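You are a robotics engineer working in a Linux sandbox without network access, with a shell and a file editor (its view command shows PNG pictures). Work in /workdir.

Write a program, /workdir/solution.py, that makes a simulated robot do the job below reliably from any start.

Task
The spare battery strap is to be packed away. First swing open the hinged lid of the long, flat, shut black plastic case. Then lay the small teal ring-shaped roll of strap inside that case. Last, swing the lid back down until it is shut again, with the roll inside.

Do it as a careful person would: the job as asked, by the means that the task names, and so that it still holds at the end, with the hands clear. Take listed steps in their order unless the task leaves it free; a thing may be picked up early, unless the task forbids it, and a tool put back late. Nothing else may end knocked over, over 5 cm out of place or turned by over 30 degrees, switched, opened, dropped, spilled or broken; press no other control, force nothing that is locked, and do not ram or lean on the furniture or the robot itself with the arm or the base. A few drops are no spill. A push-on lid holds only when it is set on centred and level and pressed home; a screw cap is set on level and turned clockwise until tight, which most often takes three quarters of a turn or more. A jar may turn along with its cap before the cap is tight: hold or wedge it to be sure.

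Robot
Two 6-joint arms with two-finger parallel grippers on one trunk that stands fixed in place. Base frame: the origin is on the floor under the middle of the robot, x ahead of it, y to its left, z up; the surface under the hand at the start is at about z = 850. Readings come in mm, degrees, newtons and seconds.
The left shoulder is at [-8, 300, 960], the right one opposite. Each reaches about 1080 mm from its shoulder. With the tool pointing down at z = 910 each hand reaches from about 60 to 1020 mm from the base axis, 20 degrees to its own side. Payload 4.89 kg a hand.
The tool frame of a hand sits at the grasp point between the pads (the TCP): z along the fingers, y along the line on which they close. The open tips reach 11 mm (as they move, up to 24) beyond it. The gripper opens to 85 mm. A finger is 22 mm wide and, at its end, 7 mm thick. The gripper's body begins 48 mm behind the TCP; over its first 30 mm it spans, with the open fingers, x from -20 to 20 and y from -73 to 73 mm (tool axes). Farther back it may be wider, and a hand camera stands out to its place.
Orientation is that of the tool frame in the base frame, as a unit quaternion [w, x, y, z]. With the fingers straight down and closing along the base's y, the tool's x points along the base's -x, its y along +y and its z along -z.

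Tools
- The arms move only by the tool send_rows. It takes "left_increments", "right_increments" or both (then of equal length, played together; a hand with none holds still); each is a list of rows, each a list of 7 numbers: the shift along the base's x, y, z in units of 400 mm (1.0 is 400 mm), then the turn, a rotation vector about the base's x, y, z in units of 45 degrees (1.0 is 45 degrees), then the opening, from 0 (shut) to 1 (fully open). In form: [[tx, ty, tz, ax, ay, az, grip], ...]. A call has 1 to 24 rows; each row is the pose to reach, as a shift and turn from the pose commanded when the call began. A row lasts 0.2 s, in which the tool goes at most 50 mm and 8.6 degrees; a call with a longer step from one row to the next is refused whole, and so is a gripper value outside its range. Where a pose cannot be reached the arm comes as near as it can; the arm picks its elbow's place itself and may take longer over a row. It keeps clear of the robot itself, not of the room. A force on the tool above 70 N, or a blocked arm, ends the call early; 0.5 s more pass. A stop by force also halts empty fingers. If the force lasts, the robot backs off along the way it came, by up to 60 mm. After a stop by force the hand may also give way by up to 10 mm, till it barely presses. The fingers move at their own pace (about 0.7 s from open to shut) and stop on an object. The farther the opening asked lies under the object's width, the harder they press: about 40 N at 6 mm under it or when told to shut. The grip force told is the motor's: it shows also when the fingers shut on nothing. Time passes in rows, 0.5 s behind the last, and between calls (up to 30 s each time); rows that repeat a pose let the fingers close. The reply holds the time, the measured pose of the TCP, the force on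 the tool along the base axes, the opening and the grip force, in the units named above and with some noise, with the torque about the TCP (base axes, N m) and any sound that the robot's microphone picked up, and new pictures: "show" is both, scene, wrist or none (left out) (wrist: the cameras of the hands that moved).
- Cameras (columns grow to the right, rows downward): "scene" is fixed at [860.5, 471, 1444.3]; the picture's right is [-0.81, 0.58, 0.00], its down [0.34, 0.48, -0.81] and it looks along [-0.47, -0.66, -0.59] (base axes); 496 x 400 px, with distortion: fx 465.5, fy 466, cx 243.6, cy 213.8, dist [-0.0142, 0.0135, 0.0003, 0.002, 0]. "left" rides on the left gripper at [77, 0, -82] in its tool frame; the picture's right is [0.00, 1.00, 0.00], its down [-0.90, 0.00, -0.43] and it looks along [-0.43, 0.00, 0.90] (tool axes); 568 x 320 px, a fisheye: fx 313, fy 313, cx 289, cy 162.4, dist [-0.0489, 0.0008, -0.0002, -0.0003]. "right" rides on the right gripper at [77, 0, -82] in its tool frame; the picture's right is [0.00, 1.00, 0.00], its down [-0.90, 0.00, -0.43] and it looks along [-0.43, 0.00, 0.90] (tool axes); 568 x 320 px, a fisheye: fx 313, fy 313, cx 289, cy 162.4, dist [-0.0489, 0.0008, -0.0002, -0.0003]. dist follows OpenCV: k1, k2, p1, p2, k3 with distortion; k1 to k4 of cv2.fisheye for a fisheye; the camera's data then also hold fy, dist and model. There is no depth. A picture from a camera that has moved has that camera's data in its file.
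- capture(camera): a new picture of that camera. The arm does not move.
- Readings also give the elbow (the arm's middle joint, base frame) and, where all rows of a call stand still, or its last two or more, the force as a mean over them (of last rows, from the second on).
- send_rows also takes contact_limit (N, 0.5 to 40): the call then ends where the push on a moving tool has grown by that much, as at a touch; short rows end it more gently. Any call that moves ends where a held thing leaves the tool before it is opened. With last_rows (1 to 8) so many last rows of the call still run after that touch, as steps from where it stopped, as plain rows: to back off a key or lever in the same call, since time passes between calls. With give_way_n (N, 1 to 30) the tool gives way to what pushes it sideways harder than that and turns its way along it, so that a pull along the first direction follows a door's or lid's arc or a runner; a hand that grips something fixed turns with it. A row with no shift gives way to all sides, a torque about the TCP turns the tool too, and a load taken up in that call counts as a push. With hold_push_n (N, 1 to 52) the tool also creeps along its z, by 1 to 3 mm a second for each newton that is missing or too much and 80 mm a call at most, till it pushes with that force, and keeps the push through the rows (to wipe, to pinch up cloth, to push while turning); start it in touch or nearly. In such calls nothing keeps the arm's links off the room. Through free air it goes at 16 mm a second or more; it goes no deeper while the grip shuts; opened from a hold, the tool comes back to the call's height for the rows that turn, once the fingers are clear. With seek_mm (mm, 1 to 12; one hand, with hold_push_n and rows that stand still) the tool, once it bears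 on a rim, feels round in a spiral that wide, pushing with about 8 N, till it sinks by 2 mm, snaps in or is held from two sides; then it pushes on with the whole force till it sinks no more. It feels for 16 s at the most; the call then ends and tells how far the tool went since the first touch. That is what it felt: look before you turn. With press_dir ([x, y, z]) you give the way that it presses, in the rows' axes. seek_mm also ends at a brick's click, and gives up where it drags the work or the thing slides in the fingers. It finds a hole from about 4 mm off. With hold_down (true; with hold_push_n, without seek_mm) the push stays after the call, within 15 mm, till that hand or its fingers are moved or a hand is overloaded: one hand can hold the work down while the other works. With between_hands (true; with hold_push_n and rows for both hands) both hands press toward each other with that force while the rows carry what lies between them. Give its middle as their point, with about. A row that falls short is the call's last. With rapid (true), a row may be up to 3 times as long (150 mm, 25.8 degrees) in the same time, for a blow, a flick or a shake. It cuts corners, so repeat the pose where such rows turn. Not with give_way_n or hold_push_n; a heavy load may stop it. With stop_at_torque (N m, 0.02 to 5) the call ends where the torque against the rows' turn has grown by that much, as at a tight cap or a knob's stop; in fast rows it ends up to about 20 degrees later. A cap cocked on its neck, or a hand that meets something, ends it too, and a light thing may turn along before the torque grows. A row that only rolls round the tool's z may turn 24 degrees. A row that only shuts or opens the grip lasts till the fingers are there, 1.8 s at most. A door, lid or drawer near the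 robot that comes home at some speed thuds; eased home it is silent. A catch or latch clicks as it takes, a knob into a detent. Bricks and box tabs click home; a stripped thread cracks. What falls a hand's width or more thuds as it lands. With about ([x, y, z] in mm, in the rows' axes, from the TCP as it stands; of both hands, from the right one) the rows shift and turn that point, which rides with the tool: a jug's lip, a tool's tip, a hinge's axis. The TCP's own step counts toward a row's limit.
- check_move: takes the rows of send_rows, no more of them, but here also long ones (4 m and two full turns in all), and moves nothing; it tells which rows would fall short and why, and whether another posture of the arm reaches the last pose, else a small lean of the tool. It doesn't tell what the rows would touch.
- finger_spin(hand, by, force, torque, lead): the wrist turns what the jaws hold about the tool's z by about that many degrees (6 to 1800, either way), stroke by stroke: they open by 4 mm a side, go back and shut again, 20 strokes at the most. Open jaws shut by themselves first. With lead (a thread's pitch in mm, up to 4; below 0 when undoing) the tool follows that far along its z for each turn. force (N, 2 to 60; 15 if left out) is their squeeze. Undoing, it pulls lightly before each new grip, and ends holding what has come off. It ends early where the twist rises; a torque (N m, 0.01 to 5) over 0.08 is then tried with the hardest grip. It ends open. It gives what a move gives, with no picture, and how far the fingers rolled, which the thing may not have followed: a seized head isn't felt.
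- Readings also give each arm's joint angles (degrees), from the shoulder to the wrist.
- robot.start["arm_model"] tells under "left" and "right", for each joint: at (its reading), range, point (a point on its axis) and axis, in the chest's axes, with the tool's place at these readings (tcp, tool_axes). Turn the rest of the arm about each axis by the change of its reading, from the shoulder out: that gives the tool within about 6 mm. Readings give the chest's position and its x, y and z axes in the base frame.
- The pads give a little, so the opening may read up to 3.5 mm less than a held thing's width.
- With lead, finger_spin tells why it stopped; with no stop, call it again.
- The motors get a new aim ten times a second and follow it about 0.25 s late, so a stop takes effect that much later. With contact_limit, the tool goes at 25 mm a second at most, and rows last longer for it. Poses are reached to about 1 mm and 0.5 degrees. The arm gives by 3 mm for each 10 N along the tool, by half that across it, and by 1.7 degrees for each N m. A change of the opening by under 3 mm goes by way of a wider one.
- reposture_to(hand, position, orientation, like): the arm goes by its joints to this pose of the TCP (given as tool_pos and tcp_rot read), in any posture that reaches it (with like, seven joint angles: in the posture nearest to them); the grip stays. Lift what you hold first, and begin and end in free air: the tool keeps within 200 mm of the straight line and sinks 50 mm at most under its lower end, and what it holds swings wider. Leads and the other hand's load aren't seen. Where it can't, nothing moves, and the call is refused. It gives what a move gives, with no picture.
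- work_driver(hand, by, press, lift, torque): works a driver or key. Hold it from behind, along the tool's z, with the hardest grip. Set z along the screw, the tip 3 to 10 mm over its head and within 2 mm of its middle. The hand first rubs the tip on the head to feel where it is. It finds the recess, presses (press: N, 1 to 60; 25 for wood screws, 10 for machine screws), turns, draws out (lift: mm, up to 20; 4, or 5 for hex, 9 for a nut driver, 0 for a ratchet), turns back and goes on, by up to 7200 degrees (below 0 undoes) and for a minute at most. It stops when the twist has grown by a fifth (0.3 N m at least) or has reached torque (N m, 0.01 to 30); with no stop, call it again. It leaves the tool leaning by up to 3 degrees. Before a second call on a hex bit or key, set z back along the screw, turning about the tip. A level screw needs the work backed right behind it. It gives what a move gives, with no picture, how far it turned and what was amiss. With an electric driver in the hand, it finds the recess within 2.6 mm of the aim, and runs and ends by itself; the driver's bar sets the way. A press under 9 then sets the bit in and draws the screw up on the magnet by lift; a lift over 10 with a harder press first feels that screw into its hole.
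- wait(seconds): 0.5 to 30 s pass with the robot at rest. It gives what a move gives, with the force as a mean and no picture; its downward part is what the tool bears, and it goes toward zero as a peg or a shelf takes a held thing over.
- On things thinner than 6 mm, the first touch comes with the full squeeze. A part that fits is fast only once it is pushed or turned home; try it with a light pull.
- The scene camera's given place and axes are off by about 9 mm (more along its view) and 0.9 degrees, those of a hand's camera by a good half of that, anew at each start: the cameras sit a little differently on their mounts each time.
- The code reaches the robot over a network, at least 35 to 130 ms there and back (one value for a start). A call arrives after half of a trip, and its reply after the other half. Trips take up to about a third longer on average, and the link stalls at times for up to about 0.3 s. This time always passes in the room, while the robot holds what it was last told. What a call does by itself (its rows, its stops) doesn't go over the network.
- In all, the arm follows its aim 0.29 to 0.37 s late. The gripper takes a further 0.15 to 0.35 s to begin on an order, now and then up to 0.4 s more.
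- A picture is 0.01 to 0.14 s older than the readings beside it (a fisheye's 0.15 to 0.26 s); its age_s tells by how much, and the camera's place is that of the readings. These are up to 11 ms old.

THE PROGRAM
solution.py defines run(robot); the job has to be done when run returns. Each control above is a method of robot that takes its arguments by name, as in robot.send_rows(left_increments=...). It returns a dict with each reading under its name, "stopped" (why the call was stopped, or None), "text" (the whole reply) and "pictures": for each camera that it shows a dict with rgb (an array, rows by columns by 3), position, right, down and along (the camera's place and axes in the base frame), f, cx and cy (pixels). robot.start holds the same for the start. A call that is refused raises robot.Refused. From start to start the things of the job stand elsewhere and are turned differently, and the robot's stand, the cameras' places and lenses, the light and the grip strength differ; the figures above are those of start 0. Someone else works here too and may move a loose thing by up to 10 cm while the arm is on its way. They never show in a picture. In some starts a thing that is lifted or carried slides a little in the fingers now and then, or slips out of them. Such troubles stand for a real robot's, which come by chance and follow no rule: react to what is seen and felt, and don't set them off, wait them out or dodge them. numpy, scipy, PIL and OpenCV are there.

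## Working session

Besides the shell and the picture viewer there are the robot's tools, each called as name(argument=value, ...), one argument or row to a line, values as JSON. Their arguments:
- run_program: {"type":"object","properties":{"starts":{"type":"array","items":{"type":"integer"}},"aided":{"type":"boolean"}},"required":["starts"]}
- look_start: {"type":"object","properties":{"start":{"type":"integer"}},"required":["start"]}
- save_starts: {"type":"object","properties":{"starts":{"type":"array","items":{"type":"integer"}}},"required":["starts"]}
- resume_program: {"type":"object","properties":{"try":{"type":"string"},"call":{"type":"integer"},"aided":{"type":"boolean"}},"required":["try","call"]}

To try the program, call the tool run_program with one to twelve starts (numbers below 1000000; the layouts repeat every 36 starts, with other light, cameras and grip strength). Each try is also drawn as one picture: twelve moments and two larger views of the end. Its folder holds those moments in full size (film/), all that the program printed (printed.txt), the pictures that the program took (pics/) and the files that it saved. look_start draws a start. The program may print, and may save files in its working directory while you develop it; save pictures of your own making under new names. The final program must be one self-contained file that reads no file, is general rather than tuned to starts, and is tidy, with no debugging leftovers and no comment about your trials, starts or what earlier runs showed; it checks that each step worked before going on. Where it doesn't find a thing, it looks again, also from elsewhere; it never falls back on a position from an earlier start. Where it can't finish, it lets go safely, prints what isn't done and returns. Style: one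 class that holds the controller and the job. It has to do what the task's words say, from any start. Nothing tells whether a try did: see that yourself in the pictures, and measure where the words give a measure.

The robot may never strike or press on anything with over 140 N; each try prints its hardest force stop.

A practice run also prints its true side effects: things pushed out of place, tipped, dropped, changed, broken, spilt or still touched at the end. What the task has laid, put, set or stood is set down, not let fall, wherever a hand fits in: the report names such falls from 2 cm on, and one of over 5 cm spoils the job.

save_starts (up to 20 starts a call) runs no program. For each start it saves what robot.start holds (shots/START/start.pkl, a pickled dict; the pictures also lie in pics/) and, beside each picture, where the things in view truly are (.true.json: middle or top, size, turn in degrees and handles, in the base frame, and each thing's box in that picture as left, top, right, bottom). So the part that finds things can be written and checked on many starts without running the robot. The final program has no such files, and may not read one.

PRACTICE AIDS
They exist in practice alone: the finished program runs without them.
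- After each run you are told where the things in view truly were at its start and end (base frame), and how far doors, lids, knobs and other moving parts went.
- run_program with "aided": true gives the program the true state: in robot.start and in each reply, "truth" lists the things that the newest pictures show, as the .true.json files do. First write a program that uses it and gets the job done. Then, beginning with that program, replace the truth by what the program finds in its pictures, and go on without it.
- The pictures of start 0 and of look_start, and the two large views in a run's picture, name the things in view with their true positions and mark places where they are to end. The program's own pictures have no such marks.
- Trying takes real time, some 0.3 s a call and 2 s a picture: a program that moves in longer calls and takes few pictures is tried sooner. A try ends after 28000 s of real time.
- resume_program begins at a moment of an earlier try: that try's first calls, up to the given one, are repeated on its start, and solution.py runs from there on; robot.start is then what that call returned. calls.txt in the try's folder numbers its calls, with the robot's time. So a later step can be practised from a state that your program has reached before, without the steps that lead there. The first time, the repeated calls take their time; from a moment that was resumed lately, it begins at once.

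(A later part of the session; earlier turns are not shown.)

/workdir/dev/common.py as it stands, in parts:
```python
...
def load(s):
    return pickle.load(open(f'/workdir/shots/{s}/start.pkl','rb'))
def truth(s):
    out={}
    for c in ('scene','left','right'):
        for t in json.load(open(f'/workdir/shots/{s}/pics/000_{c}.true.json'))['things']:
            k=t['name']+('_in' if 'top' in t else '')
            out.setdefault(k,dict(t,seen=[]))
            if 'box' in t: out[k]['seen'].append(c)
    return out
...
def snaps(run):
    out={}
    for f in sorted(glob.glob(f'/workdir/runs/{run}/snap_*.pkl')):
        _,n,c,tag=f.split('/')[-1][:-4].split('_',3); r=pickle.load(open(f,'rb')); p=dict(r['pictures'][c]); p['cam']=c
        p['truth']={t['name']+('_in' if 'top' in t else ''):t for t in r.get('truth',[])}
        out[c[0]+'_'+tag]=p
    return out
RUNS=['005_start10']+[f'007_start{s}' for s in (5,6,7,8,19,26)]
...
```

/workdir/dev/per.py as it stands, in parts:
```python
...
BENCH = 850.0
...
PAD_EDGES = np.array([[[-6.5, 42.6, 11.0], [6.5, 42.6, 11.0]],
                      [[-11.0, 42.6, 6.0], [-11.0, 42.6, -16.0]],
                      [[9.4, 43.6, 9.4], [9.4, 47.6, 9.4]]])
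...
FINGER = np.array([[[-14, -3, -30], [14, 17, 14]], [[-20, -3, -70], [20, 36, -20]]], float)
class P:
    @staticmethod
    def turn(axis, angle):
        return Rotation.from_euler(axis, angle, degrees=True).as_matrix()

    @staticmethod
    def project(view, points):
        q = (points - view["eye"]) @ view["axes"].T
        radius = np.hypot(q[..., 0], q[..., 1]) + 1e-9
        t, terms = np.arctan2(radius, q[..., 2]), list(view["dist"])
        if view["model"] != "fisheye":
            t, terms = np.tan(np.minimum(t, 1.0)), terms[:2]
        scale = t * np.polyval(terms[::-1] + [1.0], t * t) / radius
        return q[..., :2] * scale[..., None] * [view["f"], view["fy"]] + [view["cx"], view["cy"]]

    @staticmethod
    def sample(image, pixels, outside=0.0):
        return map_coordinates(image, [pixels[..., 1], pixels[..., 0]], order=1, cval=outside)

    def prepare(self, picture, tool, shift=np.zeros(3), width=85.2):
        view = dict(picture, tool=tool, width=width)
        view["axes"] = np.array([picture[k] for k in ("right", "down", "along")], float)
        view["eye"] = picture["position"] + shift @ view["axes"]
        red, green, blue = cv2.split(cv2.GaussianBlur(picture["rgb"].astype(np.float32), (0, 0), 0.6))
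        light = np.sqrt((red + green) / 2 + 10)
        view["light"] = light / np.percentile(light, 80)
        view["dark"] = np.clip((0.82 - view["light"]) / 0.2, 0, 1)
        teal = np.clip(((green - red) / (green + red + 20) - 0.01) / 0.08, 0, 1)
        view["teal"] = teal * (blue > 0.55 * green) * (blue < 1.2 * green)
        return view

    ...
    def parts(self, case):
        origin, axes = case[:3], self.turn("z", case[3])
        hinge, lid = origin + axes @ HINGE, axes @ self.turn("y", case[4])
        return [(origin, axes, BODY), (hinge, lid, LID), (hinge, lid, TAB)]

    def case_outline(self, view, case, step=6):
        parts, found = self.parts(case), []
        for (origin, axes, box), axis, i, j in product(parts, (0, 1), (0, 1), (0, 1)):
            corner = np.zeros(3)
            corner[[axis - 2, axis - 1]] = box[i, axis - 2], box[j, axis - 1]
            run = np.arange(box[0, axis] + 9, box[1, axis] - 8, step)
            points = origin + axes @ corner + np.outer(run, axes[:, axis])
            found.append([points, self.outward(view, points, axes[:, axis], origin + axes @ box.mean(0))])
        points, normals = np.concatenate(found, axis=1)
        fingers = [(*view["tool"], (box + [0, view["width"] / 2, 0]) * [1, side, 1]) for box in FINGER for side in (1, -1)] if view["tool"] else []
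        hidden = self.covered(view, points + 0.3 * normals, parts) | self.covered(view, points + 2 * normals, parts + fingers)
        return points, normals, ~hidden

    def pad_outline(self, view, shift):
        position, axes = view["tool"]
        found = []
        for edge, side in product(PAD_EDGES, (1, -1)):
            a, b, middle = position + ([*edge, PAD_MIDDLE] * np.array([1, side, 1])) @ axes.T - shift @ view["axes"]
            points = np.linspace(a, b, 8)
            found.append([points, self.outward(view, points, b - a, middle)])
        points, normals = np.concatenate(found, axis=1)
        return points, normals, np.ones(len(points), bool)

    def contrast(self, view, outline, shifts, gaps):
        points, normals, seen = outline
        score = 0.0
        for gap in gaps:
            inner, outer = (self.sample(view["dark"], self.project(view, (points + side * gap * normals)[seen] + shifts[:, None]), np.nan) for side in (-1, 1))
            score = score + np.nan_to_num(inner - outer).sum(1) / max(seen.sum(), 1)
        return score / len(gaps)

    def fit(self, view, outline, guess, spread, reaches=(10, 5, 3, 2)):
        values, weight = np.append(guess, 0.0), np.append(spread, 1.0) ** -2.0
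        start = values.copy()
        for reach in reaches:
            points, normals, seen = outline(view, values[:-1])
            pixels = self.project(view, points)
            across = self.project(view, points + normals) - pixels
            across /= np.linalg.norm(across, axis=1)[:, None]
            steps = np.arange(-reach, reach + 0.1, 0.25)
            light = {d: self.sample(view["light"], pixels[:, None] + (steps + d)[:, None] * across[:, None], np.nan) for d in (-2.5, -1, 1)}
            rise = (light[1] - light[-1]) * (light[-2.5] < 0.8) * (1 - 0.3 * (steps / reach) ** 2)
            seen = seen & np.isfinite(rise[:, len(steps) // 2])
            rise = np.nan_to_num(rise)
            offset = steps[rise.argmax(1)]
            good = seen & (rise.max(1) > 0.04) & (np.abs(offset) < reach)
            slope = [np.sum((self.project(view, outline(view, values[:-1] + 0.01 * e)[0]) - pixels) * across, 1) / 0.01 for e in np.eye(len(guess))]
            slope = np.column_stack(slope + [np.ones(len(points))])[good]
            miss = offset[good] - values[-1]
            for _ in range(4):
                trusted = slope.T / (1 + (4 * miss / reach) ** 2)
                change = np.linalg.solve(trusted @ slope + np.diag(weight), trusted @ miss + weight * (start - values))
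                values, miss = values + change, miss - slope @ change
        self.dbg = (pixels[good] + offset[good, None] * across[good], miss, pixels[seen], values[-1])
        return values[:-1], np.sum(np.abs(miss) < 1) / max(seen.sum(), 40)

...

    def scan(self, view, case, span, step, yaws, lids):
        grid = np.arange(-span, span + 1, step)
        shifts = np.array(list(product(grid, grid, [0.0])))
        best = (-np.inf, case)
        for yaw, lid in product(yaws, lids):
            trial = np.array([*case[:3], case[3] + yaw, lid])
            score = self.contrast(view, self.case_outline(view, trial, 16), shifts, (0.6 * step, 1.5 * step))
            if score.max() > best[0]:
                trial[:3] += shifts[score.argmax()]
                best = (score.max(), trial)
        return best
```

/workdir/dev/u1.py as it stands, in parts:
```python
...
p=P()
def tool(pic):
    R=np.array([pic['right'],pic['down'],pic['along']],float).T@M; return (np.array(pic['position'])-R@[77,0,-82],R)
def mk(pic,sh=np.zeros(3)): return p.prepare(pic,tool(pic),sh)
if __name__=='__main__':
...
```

View /workdir/dev/v.png

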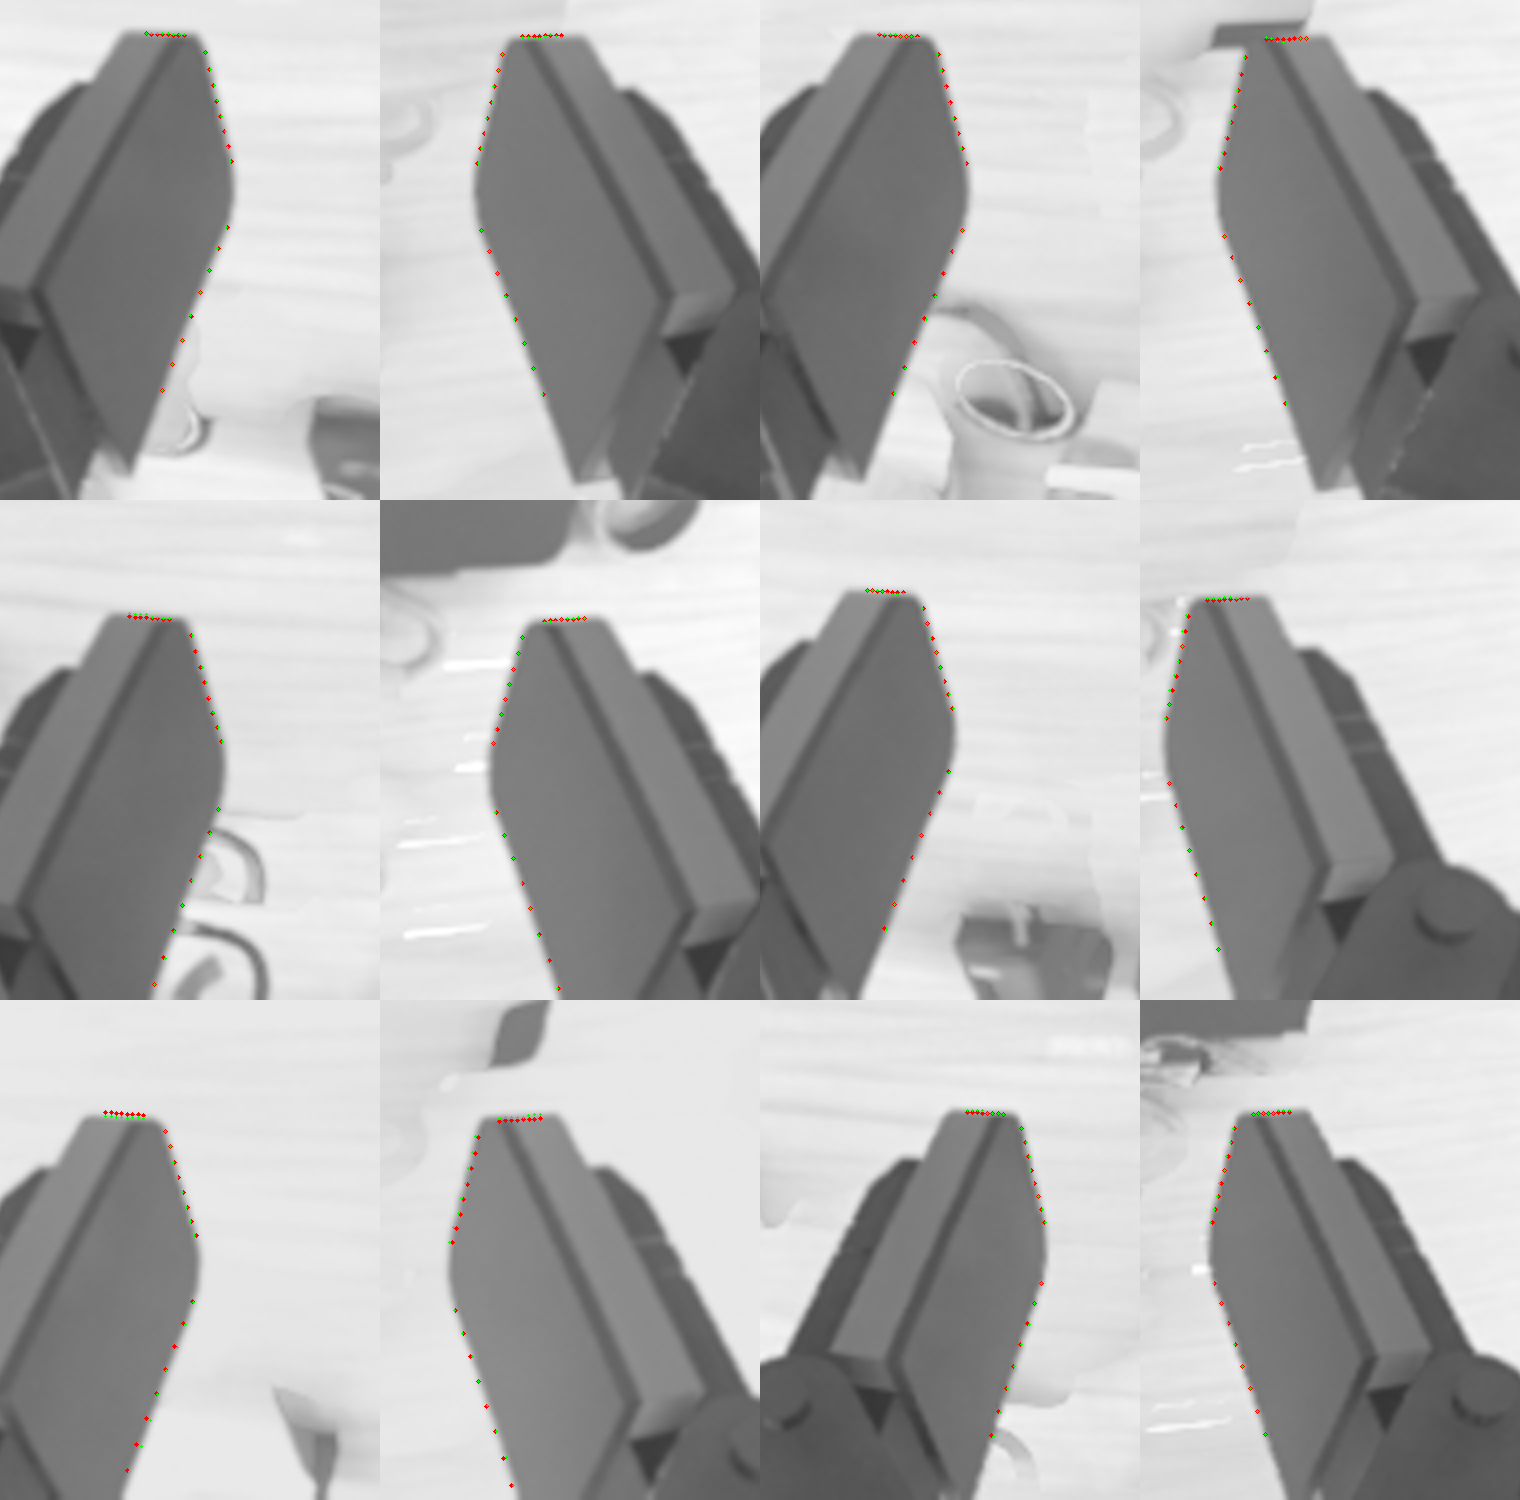

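```bash
cd /workdir/dev && python3 - <<'EOF'
s=open('per.py').read()
s=s.replace('''    def prepare(self, picture, tool, shift=np.zeros(3), width=85.2):
        view = dict(picture, tool=tool, width=width)
        view["axes"] = np.array([picture[k] for k in ("right", "down", "along")], float)
        view["eye"] = picture["position"] + shift @ view["axes"]
''','''    @staticmethod
    def mounted(view, mount):
        axes = np.array([view[k] for k in ("right", "down", "along")], float)
        twist = Rotation.from_rotvec(mount[3:], degrees=True).as_matrix()
        return dict(view, eye=view["position"] + mount[:3] @ axes, axes=twist @ axes)

    def prepare(self, picture, tool, mount=np.zeros(6), width=85.2):
        view = self.mounted(dict(picture, tool=tool, width=width), mount)
''')
s=s.replace('def pad_outline(self, view, shift):','def pad_outline(self, view):').replace(' - shift @ view["axes"]\n            points','\n            points')
a=s.index('    def fit('); b=s.index('    def scan')
s=s[:a]+'''    def drawn(self, view, *outlines):
        points, normals, seen = map(np.concatenate, zip(*outlines))
        pixels = self.project(view, points)
        across = self.project(view, points + normals) - pixels
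        return pixels, across / np.linalg.norm(across, axis=1)[:, None], seen

    def fit(self, image, draw, guess, spread, reaches=(10, 5, 3, 2)):
        values, weight = np.append(guess, 0.0), np.append(spread, 1.0) ** -2.0
        start = values.copy()
        for reach in reaches:
            pixels, across, seen = draw(values[:-1])
            steps = np.arange(-reach, reach + 0.1, 0.25)
            light = {d: self.sample(image, pixels[:, None] + (steps + d)[:, None] * across[:, None], np.nan) for d in (-2.5, -1, 1)}
            rise = (light[1] - light[-1]) * (light[-2.5] < 0.8) * (1 - 0.3 * (steps / reach) ** 2)
            seen = seen & np.isfinite(rise[:, len(steps) // 2])
            rise = np.nan_to_num(rise)
            offset = steps[rise.argmax(1)]
            good = seen & (rise.max(1) > 0.04) & (np.abs(offset) < reach)
            slope = [np.sum((draw(values[:-1] + 0.01 * e)[0] - pixels) * across, 1) / 0.01 for e in np.eye(len(guess))]
            slope = np.column_stack(slope + [np.ones(len(pixels))])[good]
            miss = offset[good] - values[-1]
            for _ in range(4):
                trusted = slope.T / (1 + (4 * miss / reach) ** 2)
                change = np.linalg.solve(trusted @ slope + np.diag(weight), trusted @ miss + weight * (start - values))
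                values, miss = values + change, miss - slope @ change
        self.dbg = (pixels[good] + offset[good, None] * across[good], miss, pixels[seen], values[-1])
        return values[:-1], np.sum(np.abs(miss) < 1) / max(seen.sum(), 40)

    def calibrate(self, views):
        view = dict(views[-1], light=np.max([v["light"] for v in views], 0), dark=np.min([v["dark"] for v in views], 0))
        shifts = np.array(list(product(np.arange(-14, 14.1, 1.0), repeat=3)))
        pads = self.pad_outline(view)
        score = self.contrast(view, pads, -shifts @ view["axes"], (1.0,))
        return self.fit(view["light"], lambda m: self.drawn(self.mounted(view, m), pads), [*shifts[score.argmax()], 0, 0, 0], [4, 4, 4, .35, .35, .35], (4, 3, 2))

    def fit_case(self, view, guess, spread):
        return self.fit(view["light"], lambda c: self.drawn(view, self.case_outline(view, c)), guess, spread)

    def fit_both(self, view, case, mount, spread):
        def draw(x):
            v = self.mounted(view, x[5:])
            return self.drawn(v, self.case_outline(v, x[:5]), self.pad_outline(v))
        return self.fit(view["light"], draw, [*case, *mount], [*spread, 2, 2, 2, .5, .5, .5], (3, 2))

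'''+s[b:]
open('per.py','w').write(s)
EOF
sed -i 's/def mk(pic,sh=np.zeros(3))/def mk(pic,sh=np.zeros(6))/' u1.py
cat > u3.py <<'EOF'
from u1 import *
import per
from collections import defaultdict
D=[(run,snaps(run),load(int(run.split('start')[1]))['pictures']) for run in RUNS]
def tab(c):
    o,R,b=p.parts(c)[2]; return o+R@[-124,0,0]
base=per.PAD_EDGES.copy()
for dy,both in ((0,0),(0.6,0),(0,1),(0.6,1)):
    per.PAD_EDGES[:]=base+[0,dy,0]
    E=defaultdict(list)
    for run,S,st in D:
        sh={}
        for h,k in (('right','r_v1'),('left','l_park')):
            sh[h[0]],q=p.calibrate([mk(st[h]),mk(S[k])])
        if both:
            T=S['r_v1']['truth']; c0=np.array([*T['battery case_in']['top'][:2],850,0,0]); v=mk(S['r_v1'],sh['r'])
            c,q=p.fit_case(v,c0,[30,30,3,10,.01]); x,q=p.fit_both(v,c,sh['r'],[30,30,3,10,.01]); sh['r']=x[5:]
        for k in ('r_v1','r_v6','r_park','r_o1','l_placed2','r_end'):
            if k not in S: continue
            T=S[k]['truth']; c0=np.array([*T['battery case_in']['top'][:2],850,0,T['battery case lid']['now']])
            c,q=p.fit_case(mk(S[k],sh[k[0]]),c0+[2,-2,0,1,1],[30,30,4,10,10]); E[k].append([*(c-c0),*(tab(c)-tab(c0)),q*100])
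    print(dy,both)
    for k in E: print(' ',k,np.mean(E[k],0),np.std(E[k],0))
    print(np.array(E['r_v6'])[:,5:8].T)
EOF
python3 u3.py
```

```text
0 0
  r_v1 [ 0.2 -1.2 -2.5 -0.1 -0.4  0.2 -1.1 -3.2 83.7] [1.  0.7 0.4 0.1 0.3 1.  0.6 0.6 2.7]
  r_v6 [ 1.6 -1.  -1.6 -0.1  0.1  1.6 -1.  -1.4 84.3] [0.8 0.6 0.8 0.2 0.2 0.8 0.6 0.7 2.2]
  r_park [-1.4 -2.1 -1.7  0.  -0.6 -1.4 -2.2 -3.1 96.4] [1.9 1.  1.1 0.2 0.4 1.9 1.  0.9 5.9]
  r_o1 [-0.8 -1.5 -1.6 -0.   0.2 -0.3 -1.6 -1.6 97.7] [1.1 0.8 0.3 0.2 0.2 1.1 0.9 0.3 2.7]
  l_placed2 [ 1.7  0.  -0.8  0.1  0.6  2.9  0.1 -0.8 97. ] [1.4 1.1 0.7 0.2 0.3 1.4 1.2 0.7 1.9]
  r_end [-0.2 -1.3 -2.1 -0.1  0.  -0.2 -1.2 -2.  89.4] [1.1 0.9 0.7 0.2 0.4 1.1 0.7 0.5 2.1]
[[-0.1  1.8  1.6  1.3  2.5  1.5  2.6]
 [-0.9 -0.1 -1.6 -0.4 -1.9 -1.2 -0.5]
 [-3.1 -1.2 -1.1 -0.8 -1.3 -0.8 -1.1]]
0.6 0
  r_v1 [-0.5 -1.2 -1.8 -0.1 -0.3 -0.5 -1.1 -2.3 83.6] [1.  0.7 0.5 0.1 0.3 1.  0.7 0.7 2.2]
  r_v6 [ 0.3 -1.  -1.4 -0.1  0.1  0.3 -0.9 -1.2 84.1] [0.8 0.6 0.8 0.2 0.2 0.8 0.6 0.7 2.9]
  r_park [-1.5 -1.7 -1.5  0.1 -0.5 -1.5 -1.8 -2.5 96.9] [1.7 1.  1.  0.1 0.4 1.7 1.  0.9 5.1]
  r_o1 [-1.6 -1.5 -1.1 -0.   0.2 -1.  -1.6 -1.1 97.7] [1.  0.8 0.4 0.2 0.2 0.9 0.9 0.4 2.8]
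  l_placed2 [ 0.6  0.  -0.3  0.1  0.6  2.   0.1 -0.2 97. ] [1.4 1.1 0.7 0.2 0.3 1.3 1.2 0.7 1.8]
  r_end [-0.9 -1.3 -1.3 -0.1  0.1 -0.9 -1.2 -1.1 89.8] [1.1 0.9 0.7 0.2 0.4 1.1 0.7 0.5 1.6]
[[-1.4  0.5  0.5  0.2  1.3 -0.2  1.2]
 [-0.9 -0.3 -1.7 -0.2 -1.5 -1.3 -0.4]
 [-2.9 -1.  -1.1 -0.6 -1.2 -0.7 -0.9]]
0 1
  r_v1 [ 0.3 -1.5 -2.6 -0.1 -0.4  0.3 -1.4 -3.4 83.6] [1.1 0.7 0.5 0.1 0.2 1.1 0.6 0.6 2.9]
  r_v6 [ 1.7 -1.3 -1.6 -0.1  0.1  1.7 -1.2 -1.4 83.8] [0.9 0.7 0.7 0.3 0.1 0.9 0.8 0.7 2.6]
  r_park [-1.6 -2.6 -1.8  0.  -0.8 -1.5 -2.6 -3.5 96.6] [1.9 1.1 1.2 0.2 0.4 1.9 1.  1.  6. ]
  r_o1 [-0.7 -1.8 -1.7 -0.   0.2 -0.2 -1.9 -1.7 97.7] [1.2 0.8 0.3 0.2 0.2 1.2 0.9 0.3 2.7]
  l_placed2 [ 1.7  0.  -0.8  0.1  0.6  2.9  0.1 -0.8 97. ] [1.4 1.1 0.7 0.2 0.3 1.4 1.2 0.7 1.9]
  r_end [-0.2 -1.6 -2.2 -0.1 -0.  -0.2 -1.5 -2.2 89.9] [1.3 0.9 0.5 0.2 0.4 1.3 0.7 0.5 2.1]
[[-0.4  1.9  1.6  1.7  2.3  1.8  2.8]
 [-1.  -0.3 -1.6  0.1 -1.2 -1.8 -2.3]
 [-3.1 -1.3 -1.2 -1.  -1.4 -1.  -0.9]]
0.6 1
  r_v1 [-0.5 -1.6 -1.7 -0.2 -0.3 -0.5 -1.3 -2.3 84.4] [1.  0.7 0.7 0.2 0.2 1.  0.5 0.7 2.9]
  r_v6 [ 0.4 -1.1 -1.5 -0.2  0.1  0.4 -0.9 -1.2 84.4] [0.8 0.6 0.7 0.4 0.1 0.8 0.8 0.7 2.5]
  r_park [-1.3 -2.4 -1.5 -0.  -0.6 -1.3 -2.3 -2.9 96.9] [1.7 1.2 1.  0.2 0.4 1.7 1.1 0.7 5.9]
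  r_o1 [-1.5 -1.9 -1.1 -0.1  0.2 -1.  -1.9 -1.1 97.6] [1.2 0.7 0.3 0.3 0.2 1.1 0.9 0.3 2.9]
  l_placed2 [ 0.6  0.  -0.3  0.1  0.6  2.   0.1 -0.2 97. ] [1.4 1.1 0.7 0.2 0.3 1.3 1.2 0.7 1.8]
  r_end [-0.9 -1.7 -1.3 -0.1  0.1 -0.9 -1.5 -1.1 90.1] [1.2 0.9 0.4 0.3 0.4 1.2 0.6 0.5 1.7]
[[-1.4  0.6  0.2  0.6  1.   0.4  1.4]
 [-1.  -0.2 -1.6  0.3 -0.7 -0.5 -2.3]
 [-2.9 -1.  -1.  -0.8 -1.3 -0.9 -0.6]]
```

```bash
cd /workdir/dev && python3 - <<'EOF'
s=open('per.py').read()
s=s.replace('42.6','43.2').replace('43.6','44.2').replace('47.6','48.2')
s+='''
    def search_case(self, view, guesses, span, yaws, lids):
        _, case = max((self.scan(view, guess, span, 20, yaws, lids) for guess in guesses), key=lambda found: found[0])
        for span, step in ((24, 8), (9, 3)):
            near = np.arange(-2, 3) * step
            _, case = self.scan(view, case, span, step, 0.6 * near, np.unique(np.clip(case[4] + near, min(lids), max(lids))))
        return self.fit_case(view, case, [30, 30, 3, 10, 10])

    def ground(self, view, centre, span, step, height):
        grid = np.arange(-span, span + 0.1, step)
        points = np.stack(np.meshgrid(centre[0] + grid, centre[1] + grid, height, indexing="ij"), -1)[:, :, 0]
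        return points, self.project(view, points)

    def spot_roll(self, view, centre=(650, 0), span=650):
        for step in (2.5, 1.0):
            points, pixels = self.ground(view, centre, span, step, BENCH + 7)
            grid = np.arange(-35, 35.1, step)
            radius = np.hypot(*np.meshgrid(grid, grid))
            def mean(layer, inner, outer):
                band = (radius >= inner) & (radius <= outer)
                return cv2.filter2D(layer, -1, band / band.sum())
            teal = cv2.GaussianBlur(self.sample(view["teal"], pixels), (0, 0), 2 / step)
            score = mean(teal, 15.5, 19.5) - mean(teal, 27, 35) - 0.5 * mean(teal, 0, 6)
            self.dbg = getattr(self, 'dbg', None) if step == 1 else (points, score)
            centre, span = points.reshape(-1, 3)[score.argmax()], 50
        return centre, score.max()
'''
open('per.py','w').write(s)
EOF
cat > u4.py <<'EOF'
from u1 import *
for s in range(36):
    st=load(s)['pictures']; T=truth(s); c0=np.array([*T['battery case_in']['top'][:2],850,0,0]); r0=np.array(T['hook and loop roll']['centre'])
    out=[s]
    for cam in ('right','left','scene'):
        v=mk(st[cam]) if cam!='scene' else p.prepare(st[cam],None)
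        t=time.time()
        G=[np.array([x,y,850,0,0.]) for x in (400,620,840) for y in (-440,-220,0,220,440)]
        c,q=p.search_case(v,G,100,np.arange(-75,91,15),[0])
        out.append(f'{cam[0]} {np.linalg.norm((c-c0)[:2]):4.0f} {c[3]:5.1f} {c[4]:5.1f} q{q:.2f} {time.time()-t:.1f}s')
        r,sc=p.spot_roll(v); pts,score=p.dbg; d=np.linalg.norm(pts[...,:2]-r0[:2],axis=-1)
        out.append(f'roll {score[d<45].max():.2f} other {score[d>70].max():.2f} |')
    print(*out)
EOF
python3 u4.py
```

```text
0 r  336 -58.2   0.0 q0.00 0.6s roll 0.67 other 0.43 | l  363 -32.1   0.6 q0.31 0.6s roll 0.55 other 0.32 | s   11  -0.9  -1.1 q0.91 0.6s roll 0.86 other 0.24 |
1 r  101  90.3   6.1 q0.57 0.6s roll 0.72 other 0.36 | l    7   0.2  -0.4 q0.96 0.7s roll 0.83 other 0.32 | s   23  -0.2  -6.5 q0.84 0.7s roll 0.81 other 0.33 |
2 r    2   0.2   0.7 q0.99 0.6s roll 0.19 other 0.27 | l    2  -0.2  -0.9 q0.98 0.6s roll 0.85 other 0.37 | s   10  -0.3  -4.6 q0.77 0.6s roll 0.86 other 0.29 |
3 r    4  -0.2  -3.4 q0.77 0.6s roll 0.67 other 0.29 | l    3  -0.2  -9.6 q0.85 0.6s roll 0.85 other 0.32 | s   10  -2.7   1.0 q0.43 0.6s roll 0.43 other 0.27 |
4 r    6   0.1   0.5 q0.81 0.6s roll 0.80 other 0.27 | l  659  -3.5   0.0 q0.05 0.6s roll 0.88 other 0.34 | s    8  -0.5   0.3 q0.91 0.7s roll 0.87 other 0.30 |
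5 r    9  -0.1  -1.3 q0.83 0.8s roll 0.78 other 0.21 | l  586  21.5   2.2 q0.25 0.8s roll 0.85 other 0.19 | s   15   1.3   0.4 q0.79 0.8s roll 0.89 other 0.28 |
6 r    2  -0.1   0.1 q0.95 0.8s roll 0.70 other 0.25 | l    4  -0.6  -1.1 q0.85 0.7s roll 0.87 other 0.23 | s    5   0.5  -0.9 q0.65 0.7s roll 0.73 other 0.28 |
7 r    9   0.1  -1.1 q0.94 0.8s roll 0.40 other 0.37 | l    5   0.1  -2.0 q0.94 0.8s roll 0.44 other 0.30 | s   18   0.2   0.7 q0.98 0.7s roll 0.81 other 0.34 |
8 r    8   0.4   0.1 q0.96 0.8s roll 0.80 other 0.35 | l  236   0.5   0.0 q0.28 0.7s roll 0.79 other 0.19 | s   30  -0.7   0.8 q0.97 0.7s roll 0.88 other 0.26 |
9 r  197 -76.8  -0.6 q0.16 0.7s roll 0.00 other 0.27 | l  247  48.1   0.0 q0.03 0.6s roll 0.84 other 0.34 | s    7   0.5  -7.5 q0.84 0.7s roll 0.86 other 0.25 |
10 r    9  -0.2  -2.0 q0.99 0.7s roll 0.64 other 0.23 | l  108  89.7   3.2 q0.47 0.7s roll 0.85 other 0.24 | s   17  -1.6  -5.6 q0.76 0.6s roll 0.86 other 0.25 |
11 r  248 -37.8  -0.0 q0.03 0.6s roll 0.75 other 0.30 | l  252  66.0   0.0 q0.00 0.6s roll 0.75 other 0.29 | s   12   0.0  -1.4 q0.59 0.7s roll 0.82 other 0.06 |
12 r    5  -0.1  -0.9 q0.90 0.7s roll 0.76 other 0.40 | l    1   0.2  -1.3 q0.90 0.7s roll 0.85 other 0.26 | s   18  -0.2   4.1 q0.90 0.6s roll 0.83 other 0.10 |
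13 r  314 -73.0   0.0 q0.18 0.6s roll 0.84 other 0.21 | l  621 -33.1  -0.0 q0.42 0.6s roll 0.90 other 0.28 | s    7  -0.2  -0.4 q0.93 0.7s roll 0.80 other 0.28 |
14 r  115 -90.4   0.0 q0.30 0.7s roll 0.70 other 0.20 | l  140   6.0   0.0 q0.00 0.6s roll 0.84 other 0.18 | s   18   0.1   1.3 q0.96 0.6s roll 0.83 other 0.31 |
15 r  187 -53.9   0.0 q0.10 0.6s roll 0.67 other 0.35 | l   93  -6.5   3.0 q0.14 0.6s roll 0.78 other 0.36 | s    5  -0.1  -2.4 q0.97 0.7s roll 0.79 other 0.24 |
16 r    4   0.1  -1.4 q0.78 0.6s roll 0.36 other 0.27 | l  677   7.4   0.0 q0.10 0.5s roll 0.84 other 0.28 | s   14  -0.3  -8.2 q0.83 0.6s roll 0.79 other 0.25 |
17 r    5  -0.3  -1.5 q0.80 0.6s roll 0.90 other 0.27 | l    4  -0.4  -9.3 q0.86 0.6s roll 0.81 other 0.32 | s    6   0.6  -0.0 q0.71 0.6s roll 0.84 other 0.28 |
18 r  283 -13.2   0.0 q0.00 0.6s roll 0.27 other 0.44 | l  331  -4.7   5.7 q0.38 0.5s roll 0.74 other 0.31 | s   20  -1.7  -1.3 q0.71 0.6s roll 0.85 other 0.30 |
19 r  350 -48.6   0.0 q0.00 0.5s roll 0.72 other 0.26 | l  787   3.5   0.1 q0.07 0.5s roll 0.55 other 0.26 | s    8   0.3  -4.6 q0.98 0.6s roll 0.34 other 0.26 |
20 r   13  -0.5  -5.9 q0.84 0.6s roll 0.77 other 0.31 | l  383 -17.1   0.7 q0.17 0.5s roll 0.68 other 0.31 | s   13  -2.7   0.3 q0.51 0.6s roll 0.85 other 0.32 |
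21 r    7  -0.1  -5.8 q0.88 0.5s roll 0.65 other 0.39 | l    8   0.0 -13.0 q0.76 0.6s roll 0.63 other 0.30 | s   13  -0.0  -1.1 q0.95 0.6s roll 0.65 other 0.32 |
22 r  396 -43.8   0.0 q0.00 0.6s roll 0.10 other 0.31 | l  699  20.4   0.0 q0.12 0.5s roll 0.00 other 0.24 | s   32   0.6  -0.9 q0.90 0.6s roll 0.82 other 0.30 |
23 r  330 -43.2   0.0 q0.00 0.5s roll 0.74 other 0.22 | l  610 -35.7  -0.0 q0.40 0.5s roll 0.73 other 0.26 | s   26  -0.4  -0.7 q0.88 0.6s roll 0.85 other 0.29 |
24 r    7   0.2  -3.7 q0.94 0.6s roll 0.27 other 0.24 | l  193  63.7   0.0 q0.03 0.6s roll 0.24 other 0.17 | s   30   0.1   1.3 q0.79 0.6s roll 0.75 other 0.32 |
25 r    3   0.1  -1.7 q0.95 0.6s roll 0.00 other 0.33 | l    8  -0.2  -1.5 q0.74 0.7s roll 0.79 other 0.28 | s    4  -0.7  -1.9 q0.96 0.7s roll 0.63 other 0.35 |
26 r  135 -60.6   0.8 q0.26 0.6s roll 0.60 other 0.27 | l  324  -1.8  -0.8 q0.23 0.6s roll 0.68 other 0.34 | s    6   0.2  -5.4 q0.93 0.7s roll 0.54 other 0.29 |
27 r  139 -87.0  -4.6 q0.22 0.7s roll 0.65 other 0.33 | l  574 -37.9   0.0 q0.05 0.7s roll 0.77 other 0.20 | s    9   0.4  -3.9 q0.85 0.7s roll 0.81 other 0.27 |
28 r  348 -23.4   0.0 q0.00 0.7s roll 0.56 other 0.18 | l  649  -1.0   0.0 q0.03 0.6s roll 0.84 other 0.19 | s   25   0.1  -5.0 q0.84 0.7s roll 0.66 other 0.32 |
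29 r    8   0.1  -7.0 q0.79 0.7s roll 0.56 other 0.29 | l    4  -0.7  -6.6 q0.88 0.7s roll 0.84 other 0.32 | s   12  -1.0   0.7 q0.92 0.7s roll 0.86 other 0.10 |
30 r    4   0.4  -4.0 q0.94 0.7s roll 0.64 other 0.41 | l  591 -26.4   0.0 q0.00 0.7s roll 0.89 other 0.28 | s   10   0.3  -6.7 q0.85 0.7s roll 0.69 other 0.35 |
31 r    4  -0.3  -1.3 q0.83 0.7s roll 0.85 other 0.24 | l  382 -43.0   6.2 q0.36 0.6s roll 0.83 other 0.34 | s   12  -2.1  -3.7 q0.58 0.7s roll 0.64 other 0.29 |
32 r  341 -58.2   0.0 q0.00 0.7s roll 0.00 other 0.31 | l    5  -0.2  -2.6 q0.99 0.7s roll 0.84 other 0.32 | s   12   0.5  -1.5 q0.87 0.7s roll 0.86 other 0.33 |
33 r  302 -57.9  -0.0 q0.07 0.7s roll 0.76 other 0.30 | l  390 -11.0  -3.3 q0.35 0.7s roll 0.59 other 0.28 | s   15  -1.0  -1.7 q0.92 0.7s roll 0.64 other 0.34 |
34 r    8   0.5   0.2 q0.86 0.7s roll 0.00 other 0.34 | l   43 -17.5  14.2 q0.30 0.7s roll 0.72 other 0.25 | s   15   0.0   0.2 q0.95 0.7s roll 0.74 other 0.22 |
35 r  283 -52.6   0.0 q0.03 0.7s roll 0.82 other 0.32 | l  357 -26.5  -5.6 q0.47 0.7s roll 0.84 other 0.24 | s    5  -0.1  -4.2 q0.82 0.7s roll 0.85 other 0.26 |
```

```bash
cd /workdir/dev && python3 - <<'EOF'
s=open('per.py').read()
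a=s.index('    def prepare('); b=s.index('    @staticmethod\n    def outward')
s=s[:a]+'''    def prepare(self, picture, tool, mount=np.zeros(6), width=85.2, mask=True):
        view = self.mounted(dict(picture, tool=tool), mount)
        rgb = cv2.GaussianBlur(picture["rgb"].astype(np.float32), (0, 0), 0.6)
        red, green, blue = cv2.split(rgb)
        hue, saturation, _ = cv2.split(cv2.cvtColor(rgb, cv2.COLOR_RGB2HSV))
        fingers = np.zeros(red.shape, np.uint8)
        for box, side in product(FINGER if tool and mask else (), (1, -1)):
            corners = (np.array(list(product(*box.T))) + [0, width / 2, 0]) * [1, side, 1]
            pixels = self.project(view, tool[0] + corners @ tool[1].T)
            cv2.fillConvexPoly(fingers, cv2.convexHull(np.int32(pixels)), 1)
        light = np.sqrt((red + green) / 2 + 10)
        view["light"] = np.where(fingers, np.nan, light / np.percentile(light, 80))
        view["dark"] = np.clip((0.82 - view["light"]) / 0.2, 0, 1)
        teal = np.clip(((green - red) / (green + red + 20) - 0.01) / 0.08, 0, 1)
        view["teal"] = teal * (blue > 0.55 * green) * (blue < 1.2 * green)
        wood = (np.abs(hue - np.median(hue[view["light"] > 0.85])) < 14) & (saturation > 0.12)
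        glare = np.minimum(red, green) > 240
        view["bare"] = np.float32((view["light"] > 0.6) & (wood | glare))
        return view

'''+s[b:]
s=s.replace('''        fingers = [(*view["tool"], (box + [0, view["width"] / 2, 0]) * [1, side, 1]) for box in FINGER for side in (1, -1)] if view["tool"] else []\n''','').replace('parts + fingers','parts')
s=s.replace('''view = dict(views[-1], light=np.max([v["light"] for v in views], 0), dark=np.min([v["dark"] for v in views], 0))''','''view = self.prepare(dict(views[-1], rgb=np.max([v["rgb"] for v in views], 0)), views[-1]["tool"], mask=False)''')
s=s.replace('''            self.dbg = getattr''','''            score *= np.clip(0.5 + 1.5 * mean(self.sample(view["bare"], pixels, 1.0), 27, 35), 0, 1)
            self.dbg = getattr''')
open('per.py','w').write(s)
s=open('u4.py').read()
s=s.replace("        t=time.time()\n","        if cam!='scene': m,mq=p.calibrate([v]); v=mk(st[cam],m); out.append(f'm{mq:.2f} {np.abs(m[:3]).max():2.0f}')\n").replace(" {time.time()-t:.1f}s","").replace("{c[3]:5.1f} {c[4]:5.1f} ","{c[4]:3.0f} ").replace("roll {","{").replace(" other {","/{")
open('u4.py','w').write(s)
EOF
python3 u4.py
cat > u5.py <<'EOF'
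from u1 import *
T=[]
L=[(load(s)['pictures'][c],c) for s,c in ((0,'left'),(8,'left'),(19,'left'),(22,'left'),(19,'scene'),(3,'scene'))]+[(snaps(r)[k],'left') for r,k in (('007_start19','l_roll60'),('007_start7','l_roll60'),('007_start8','l_roll150'),('007_start6','l_roll60'))]
for pic,c in L:
    if c=='scene': v=p.prepare(pic,None)
    else: v=mk(pic,p.calibrate([mk(pic)])[0])
    m=np.dstack([v['bare']*200,v['teal']*255+v['bare']*100,np.isnan(v['light'])*255]).clip(0,255).astype(np.uint8)
    T.append(cv2.resize(np.hstack([pic['rgb'],m]),(800,226),interpolation=cv2.INTER_AREA))
cv2.imwrite('v.png',np.vstack([np.hstack(T[i:i+2]) for i in range(0,10,2)])[:,:,::-1])
EOF
python3 u5.py
```

```text
0 m0.83  2 r    3  -1 q0.94 0.66/0.25 | m0.69  4 l    6  -0 q0.99 0.54/0.17 | s   11  -1 q0.91 0.86/0.24 |
1 m0.60  7 r    2  -5 q0.93 0.72/0.34 | m0.79  4 l    4  -1 q0.93 0.81/0.27 | s   23  -6 q0.84 0.81/0.28 |
2 m0.54  4 r    3   0 q1.00 0.09/0.26 | m1.00  2 l    4  -1 q0.98 0.85/0.29 | s   10  -5 q0.77 0.86/0.29 |
3 m0.62 14 r   11  -8 q0.76 0.33/0.17 | m0.94  4 l    3  -9 q0.85 0.85/0.24 | s   10   1 q0.43 0.43/0.20 |
4 m0.69  2 r    4   0 q0.82 0.40/0.26 | m0.94  3 l    4  -1 q0.91 0.87/0.30 | s    8   0 q0.91 0.87/0.20 |
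5 m0.54 11 r   20  -6 q0.82 0.72/0.20 | m0.69  5 l    4   0 q1.00 0.87/0.19 | s   15   0 q0.79 0.89/0.23 |
6 m0.67  6 r   10   1 q0.86 0.70/0.26 | m0.79  4 l    3  -0 q0.83 0.88/0.23 | s    5  -1 q0.65 0.73/0.21 |
7 m0.69  7 r    2  -0 q0.99 0.20/0.29 | m0.96  5 l    5  -1 q0.95 0.44/0.22 | s   18   1 q0.98 0.81/0.25 |
8 m0.85  7 r    3  -1 q0.94 0.77/0.34 | m0.77  6 l    4  -1 q0.93 0.78/0.12 | s   30   1 q0.97 0.88/0.16 |
9 m0.90  4 r    0  -8 q0.81 0.00/0.23 | m0.83  4 l    4  -9 q0.80 0.85/0.28 | s    7  -7 q0.84 0.86/0.25 |
10 m0.71  6 r    4  -4 q0.98 0.59/0.11 | m0.85  5 l    1  -1 q0.97 0.85/0.18 | s   17  -6 q0.76 0.86/0.25 |
11 m0.76  5 r    4  -1 q0.98 0.73/0.22 | m0.67  8 l    3  -1 q0.95 0.75/0.29 | s   12  -1 q0.59 0.82/0.04 |
12 m0.90  5 r    3  -1 q0.88 0.70/0.25 | m1.00  5 l    5  -1 q0.92 0.87/0.20 | s   18   4 q0.90 0.83/0.10 |
13 m0.69  5 r    3  -6 q0.84 0.83/0.15 | m0.91  9 l    2  -2 q0.88 0.88/0.24 | s    7  -0 q0.93 0.80/0.19 |
14 m0.71  7 r    1  -1 q0.98 0.47/0.17 | m0.74 13 l    5   1 q0.98 0.83/0.13 | s   18   1 q0.96 0.83/0.16 |
15 m0.81  3 r    1  -2 q0.95 0.70/0.17 | m0.96  9 l    3  -1 q0.98 0.76/0.27 | s    5  -2 q0.97 0.79/0.24 |
16 m0.77  4 r    1  -1 q0.78 0.22/0.27 | m0.75  9 l    3  -0 q1.00 0.81/0.21 | s   14  -8 q0.83 0.79/0.22 |
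17 m0.83  5 r    3  -2 q0.78 0.90/0.24 | m1.00  4 l    5  -9 q0.83 0.80/0.22 | s    6  -0 q0.71 0.84/0.28 |
18 m0.79  9 r    2  -3 q0.95 0.15/0.31 | m0.67 14 l  307   3 q0.24 0.75/0.30 | s   20  -1 q0.71 0.85/0.26 |
19 m1.00  8 r    4  -1 q0.86 0.72/0.19 | m0.90  4 l    1  -1 q0.83 0.56/0.26 | s    8  -5 q0.98 0.34/0.22 |
20 m0.54 13 r    6   1 q0.91 0.41/0.24 | m0.71  9 l    6   1 q0.97 0.65/0.22 | s   13   0 q0.51 0.85/0.18 |
21 m0.94 13 r    2  -6 q0.92 0.70/0.20 | m0.77 13 l    3  -1 q0.85 0.66/0.25 | s   13  -1 q0.95 0.65/0.30 |
22 m0.73  5 r    1  -2 q0.83 0.05/0.23 | m0.98  3 l    3  -1 q0.95 0.00/0.19 | s   32  -1 q0.90 0.82/0.25 |
23 m0.60  8 r    2   1 q0.90 0.76/0.22 | m0.90  8 l    3  -1 q0.82 0.74/0.26 | s   26  -1 q0.88 0.85/0.20 |
24 m0.94  4 r    2  -2 q0.92 0.14/0.18 | m1.00  5 l    3  -0 q1.00 0.23/0.13 | s   30   1 q0.79 0.75/0.32 |
25 m0.85  6 r    1  -0 q0.94 0.00/0.16 | m0.96  4 l    4  -1 q0.81 0.80/0.19 | s    4  -2 q0.96 0.63/0.28 |
26 m0.77  4 r    1  -1 q0.98 0.60/0.22 | m0.58 12 l    4  -2 q1.00 0.56/0.32 | s    6  -5 q0.93 0.54/0.22 |
27 m0.79  6 r    2  -0 q0.88 0.67/0.23 | m0.71  3 l    7   0 q1.00 0.77/0.14 | s    9  -4 q0.85 0.81/0.22 |
28 m0.52 12 r    8   1 q0.92 0.35/0.14 | m0.69 10 l    1  -0 q0.99 0.83/0.20 | s   25  -5 q0.84 0.66/0.30 |
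29 m0.85  4 r    4  -7 q0.83 0.54/0.22 | m0.94  4 l    3  -8 q0.88 0.81/0.18 | s   12   1 q0.92 0.86/0.10 |
30 m0.77  2 r    3  -2 q0.95 0.64/0.29 | m0.65  2 l    5   0 q1.00 0.89/0.28 | s   10  -7 q0.85 0.69/0.32 |
31 m0.75  4 r    3  -1 q0.83 0.86/0.24 | m0.71  2 l    3  -1 q1.00 0.84/0.24 | s   12  -4 q0.58 0.64/0.18 |
32 m0.85  3 r    1   0 q0.88 0.00/0.28 | m0.71  5 l    1  -1 q1.00 0.85/0.20 | s   12  -1 q0.87 0.86/0.33 |
33 m0.75  5 r    4  -1 q0.90 0.74/0.28 | m0.62  9 l    6  -0 q0.97 0.53/0.17 | s   15  -2 q0.92 0.64/0.29 |
34 m0.62 12 r    3  -1 q0.84 0.00/0.25 | m0.67  4 l    3  -0 q0.94 0.70/0.16 | s   15   0 q0.95 0.74/0.22 |
35 m0.62 15 r    5  -5 q0.91 0.76/0.18 | m0.69  6 l    4  -0 q1.00 0.82/0.20 | s    5  -4 q0.82 0.85/0.13 |
```

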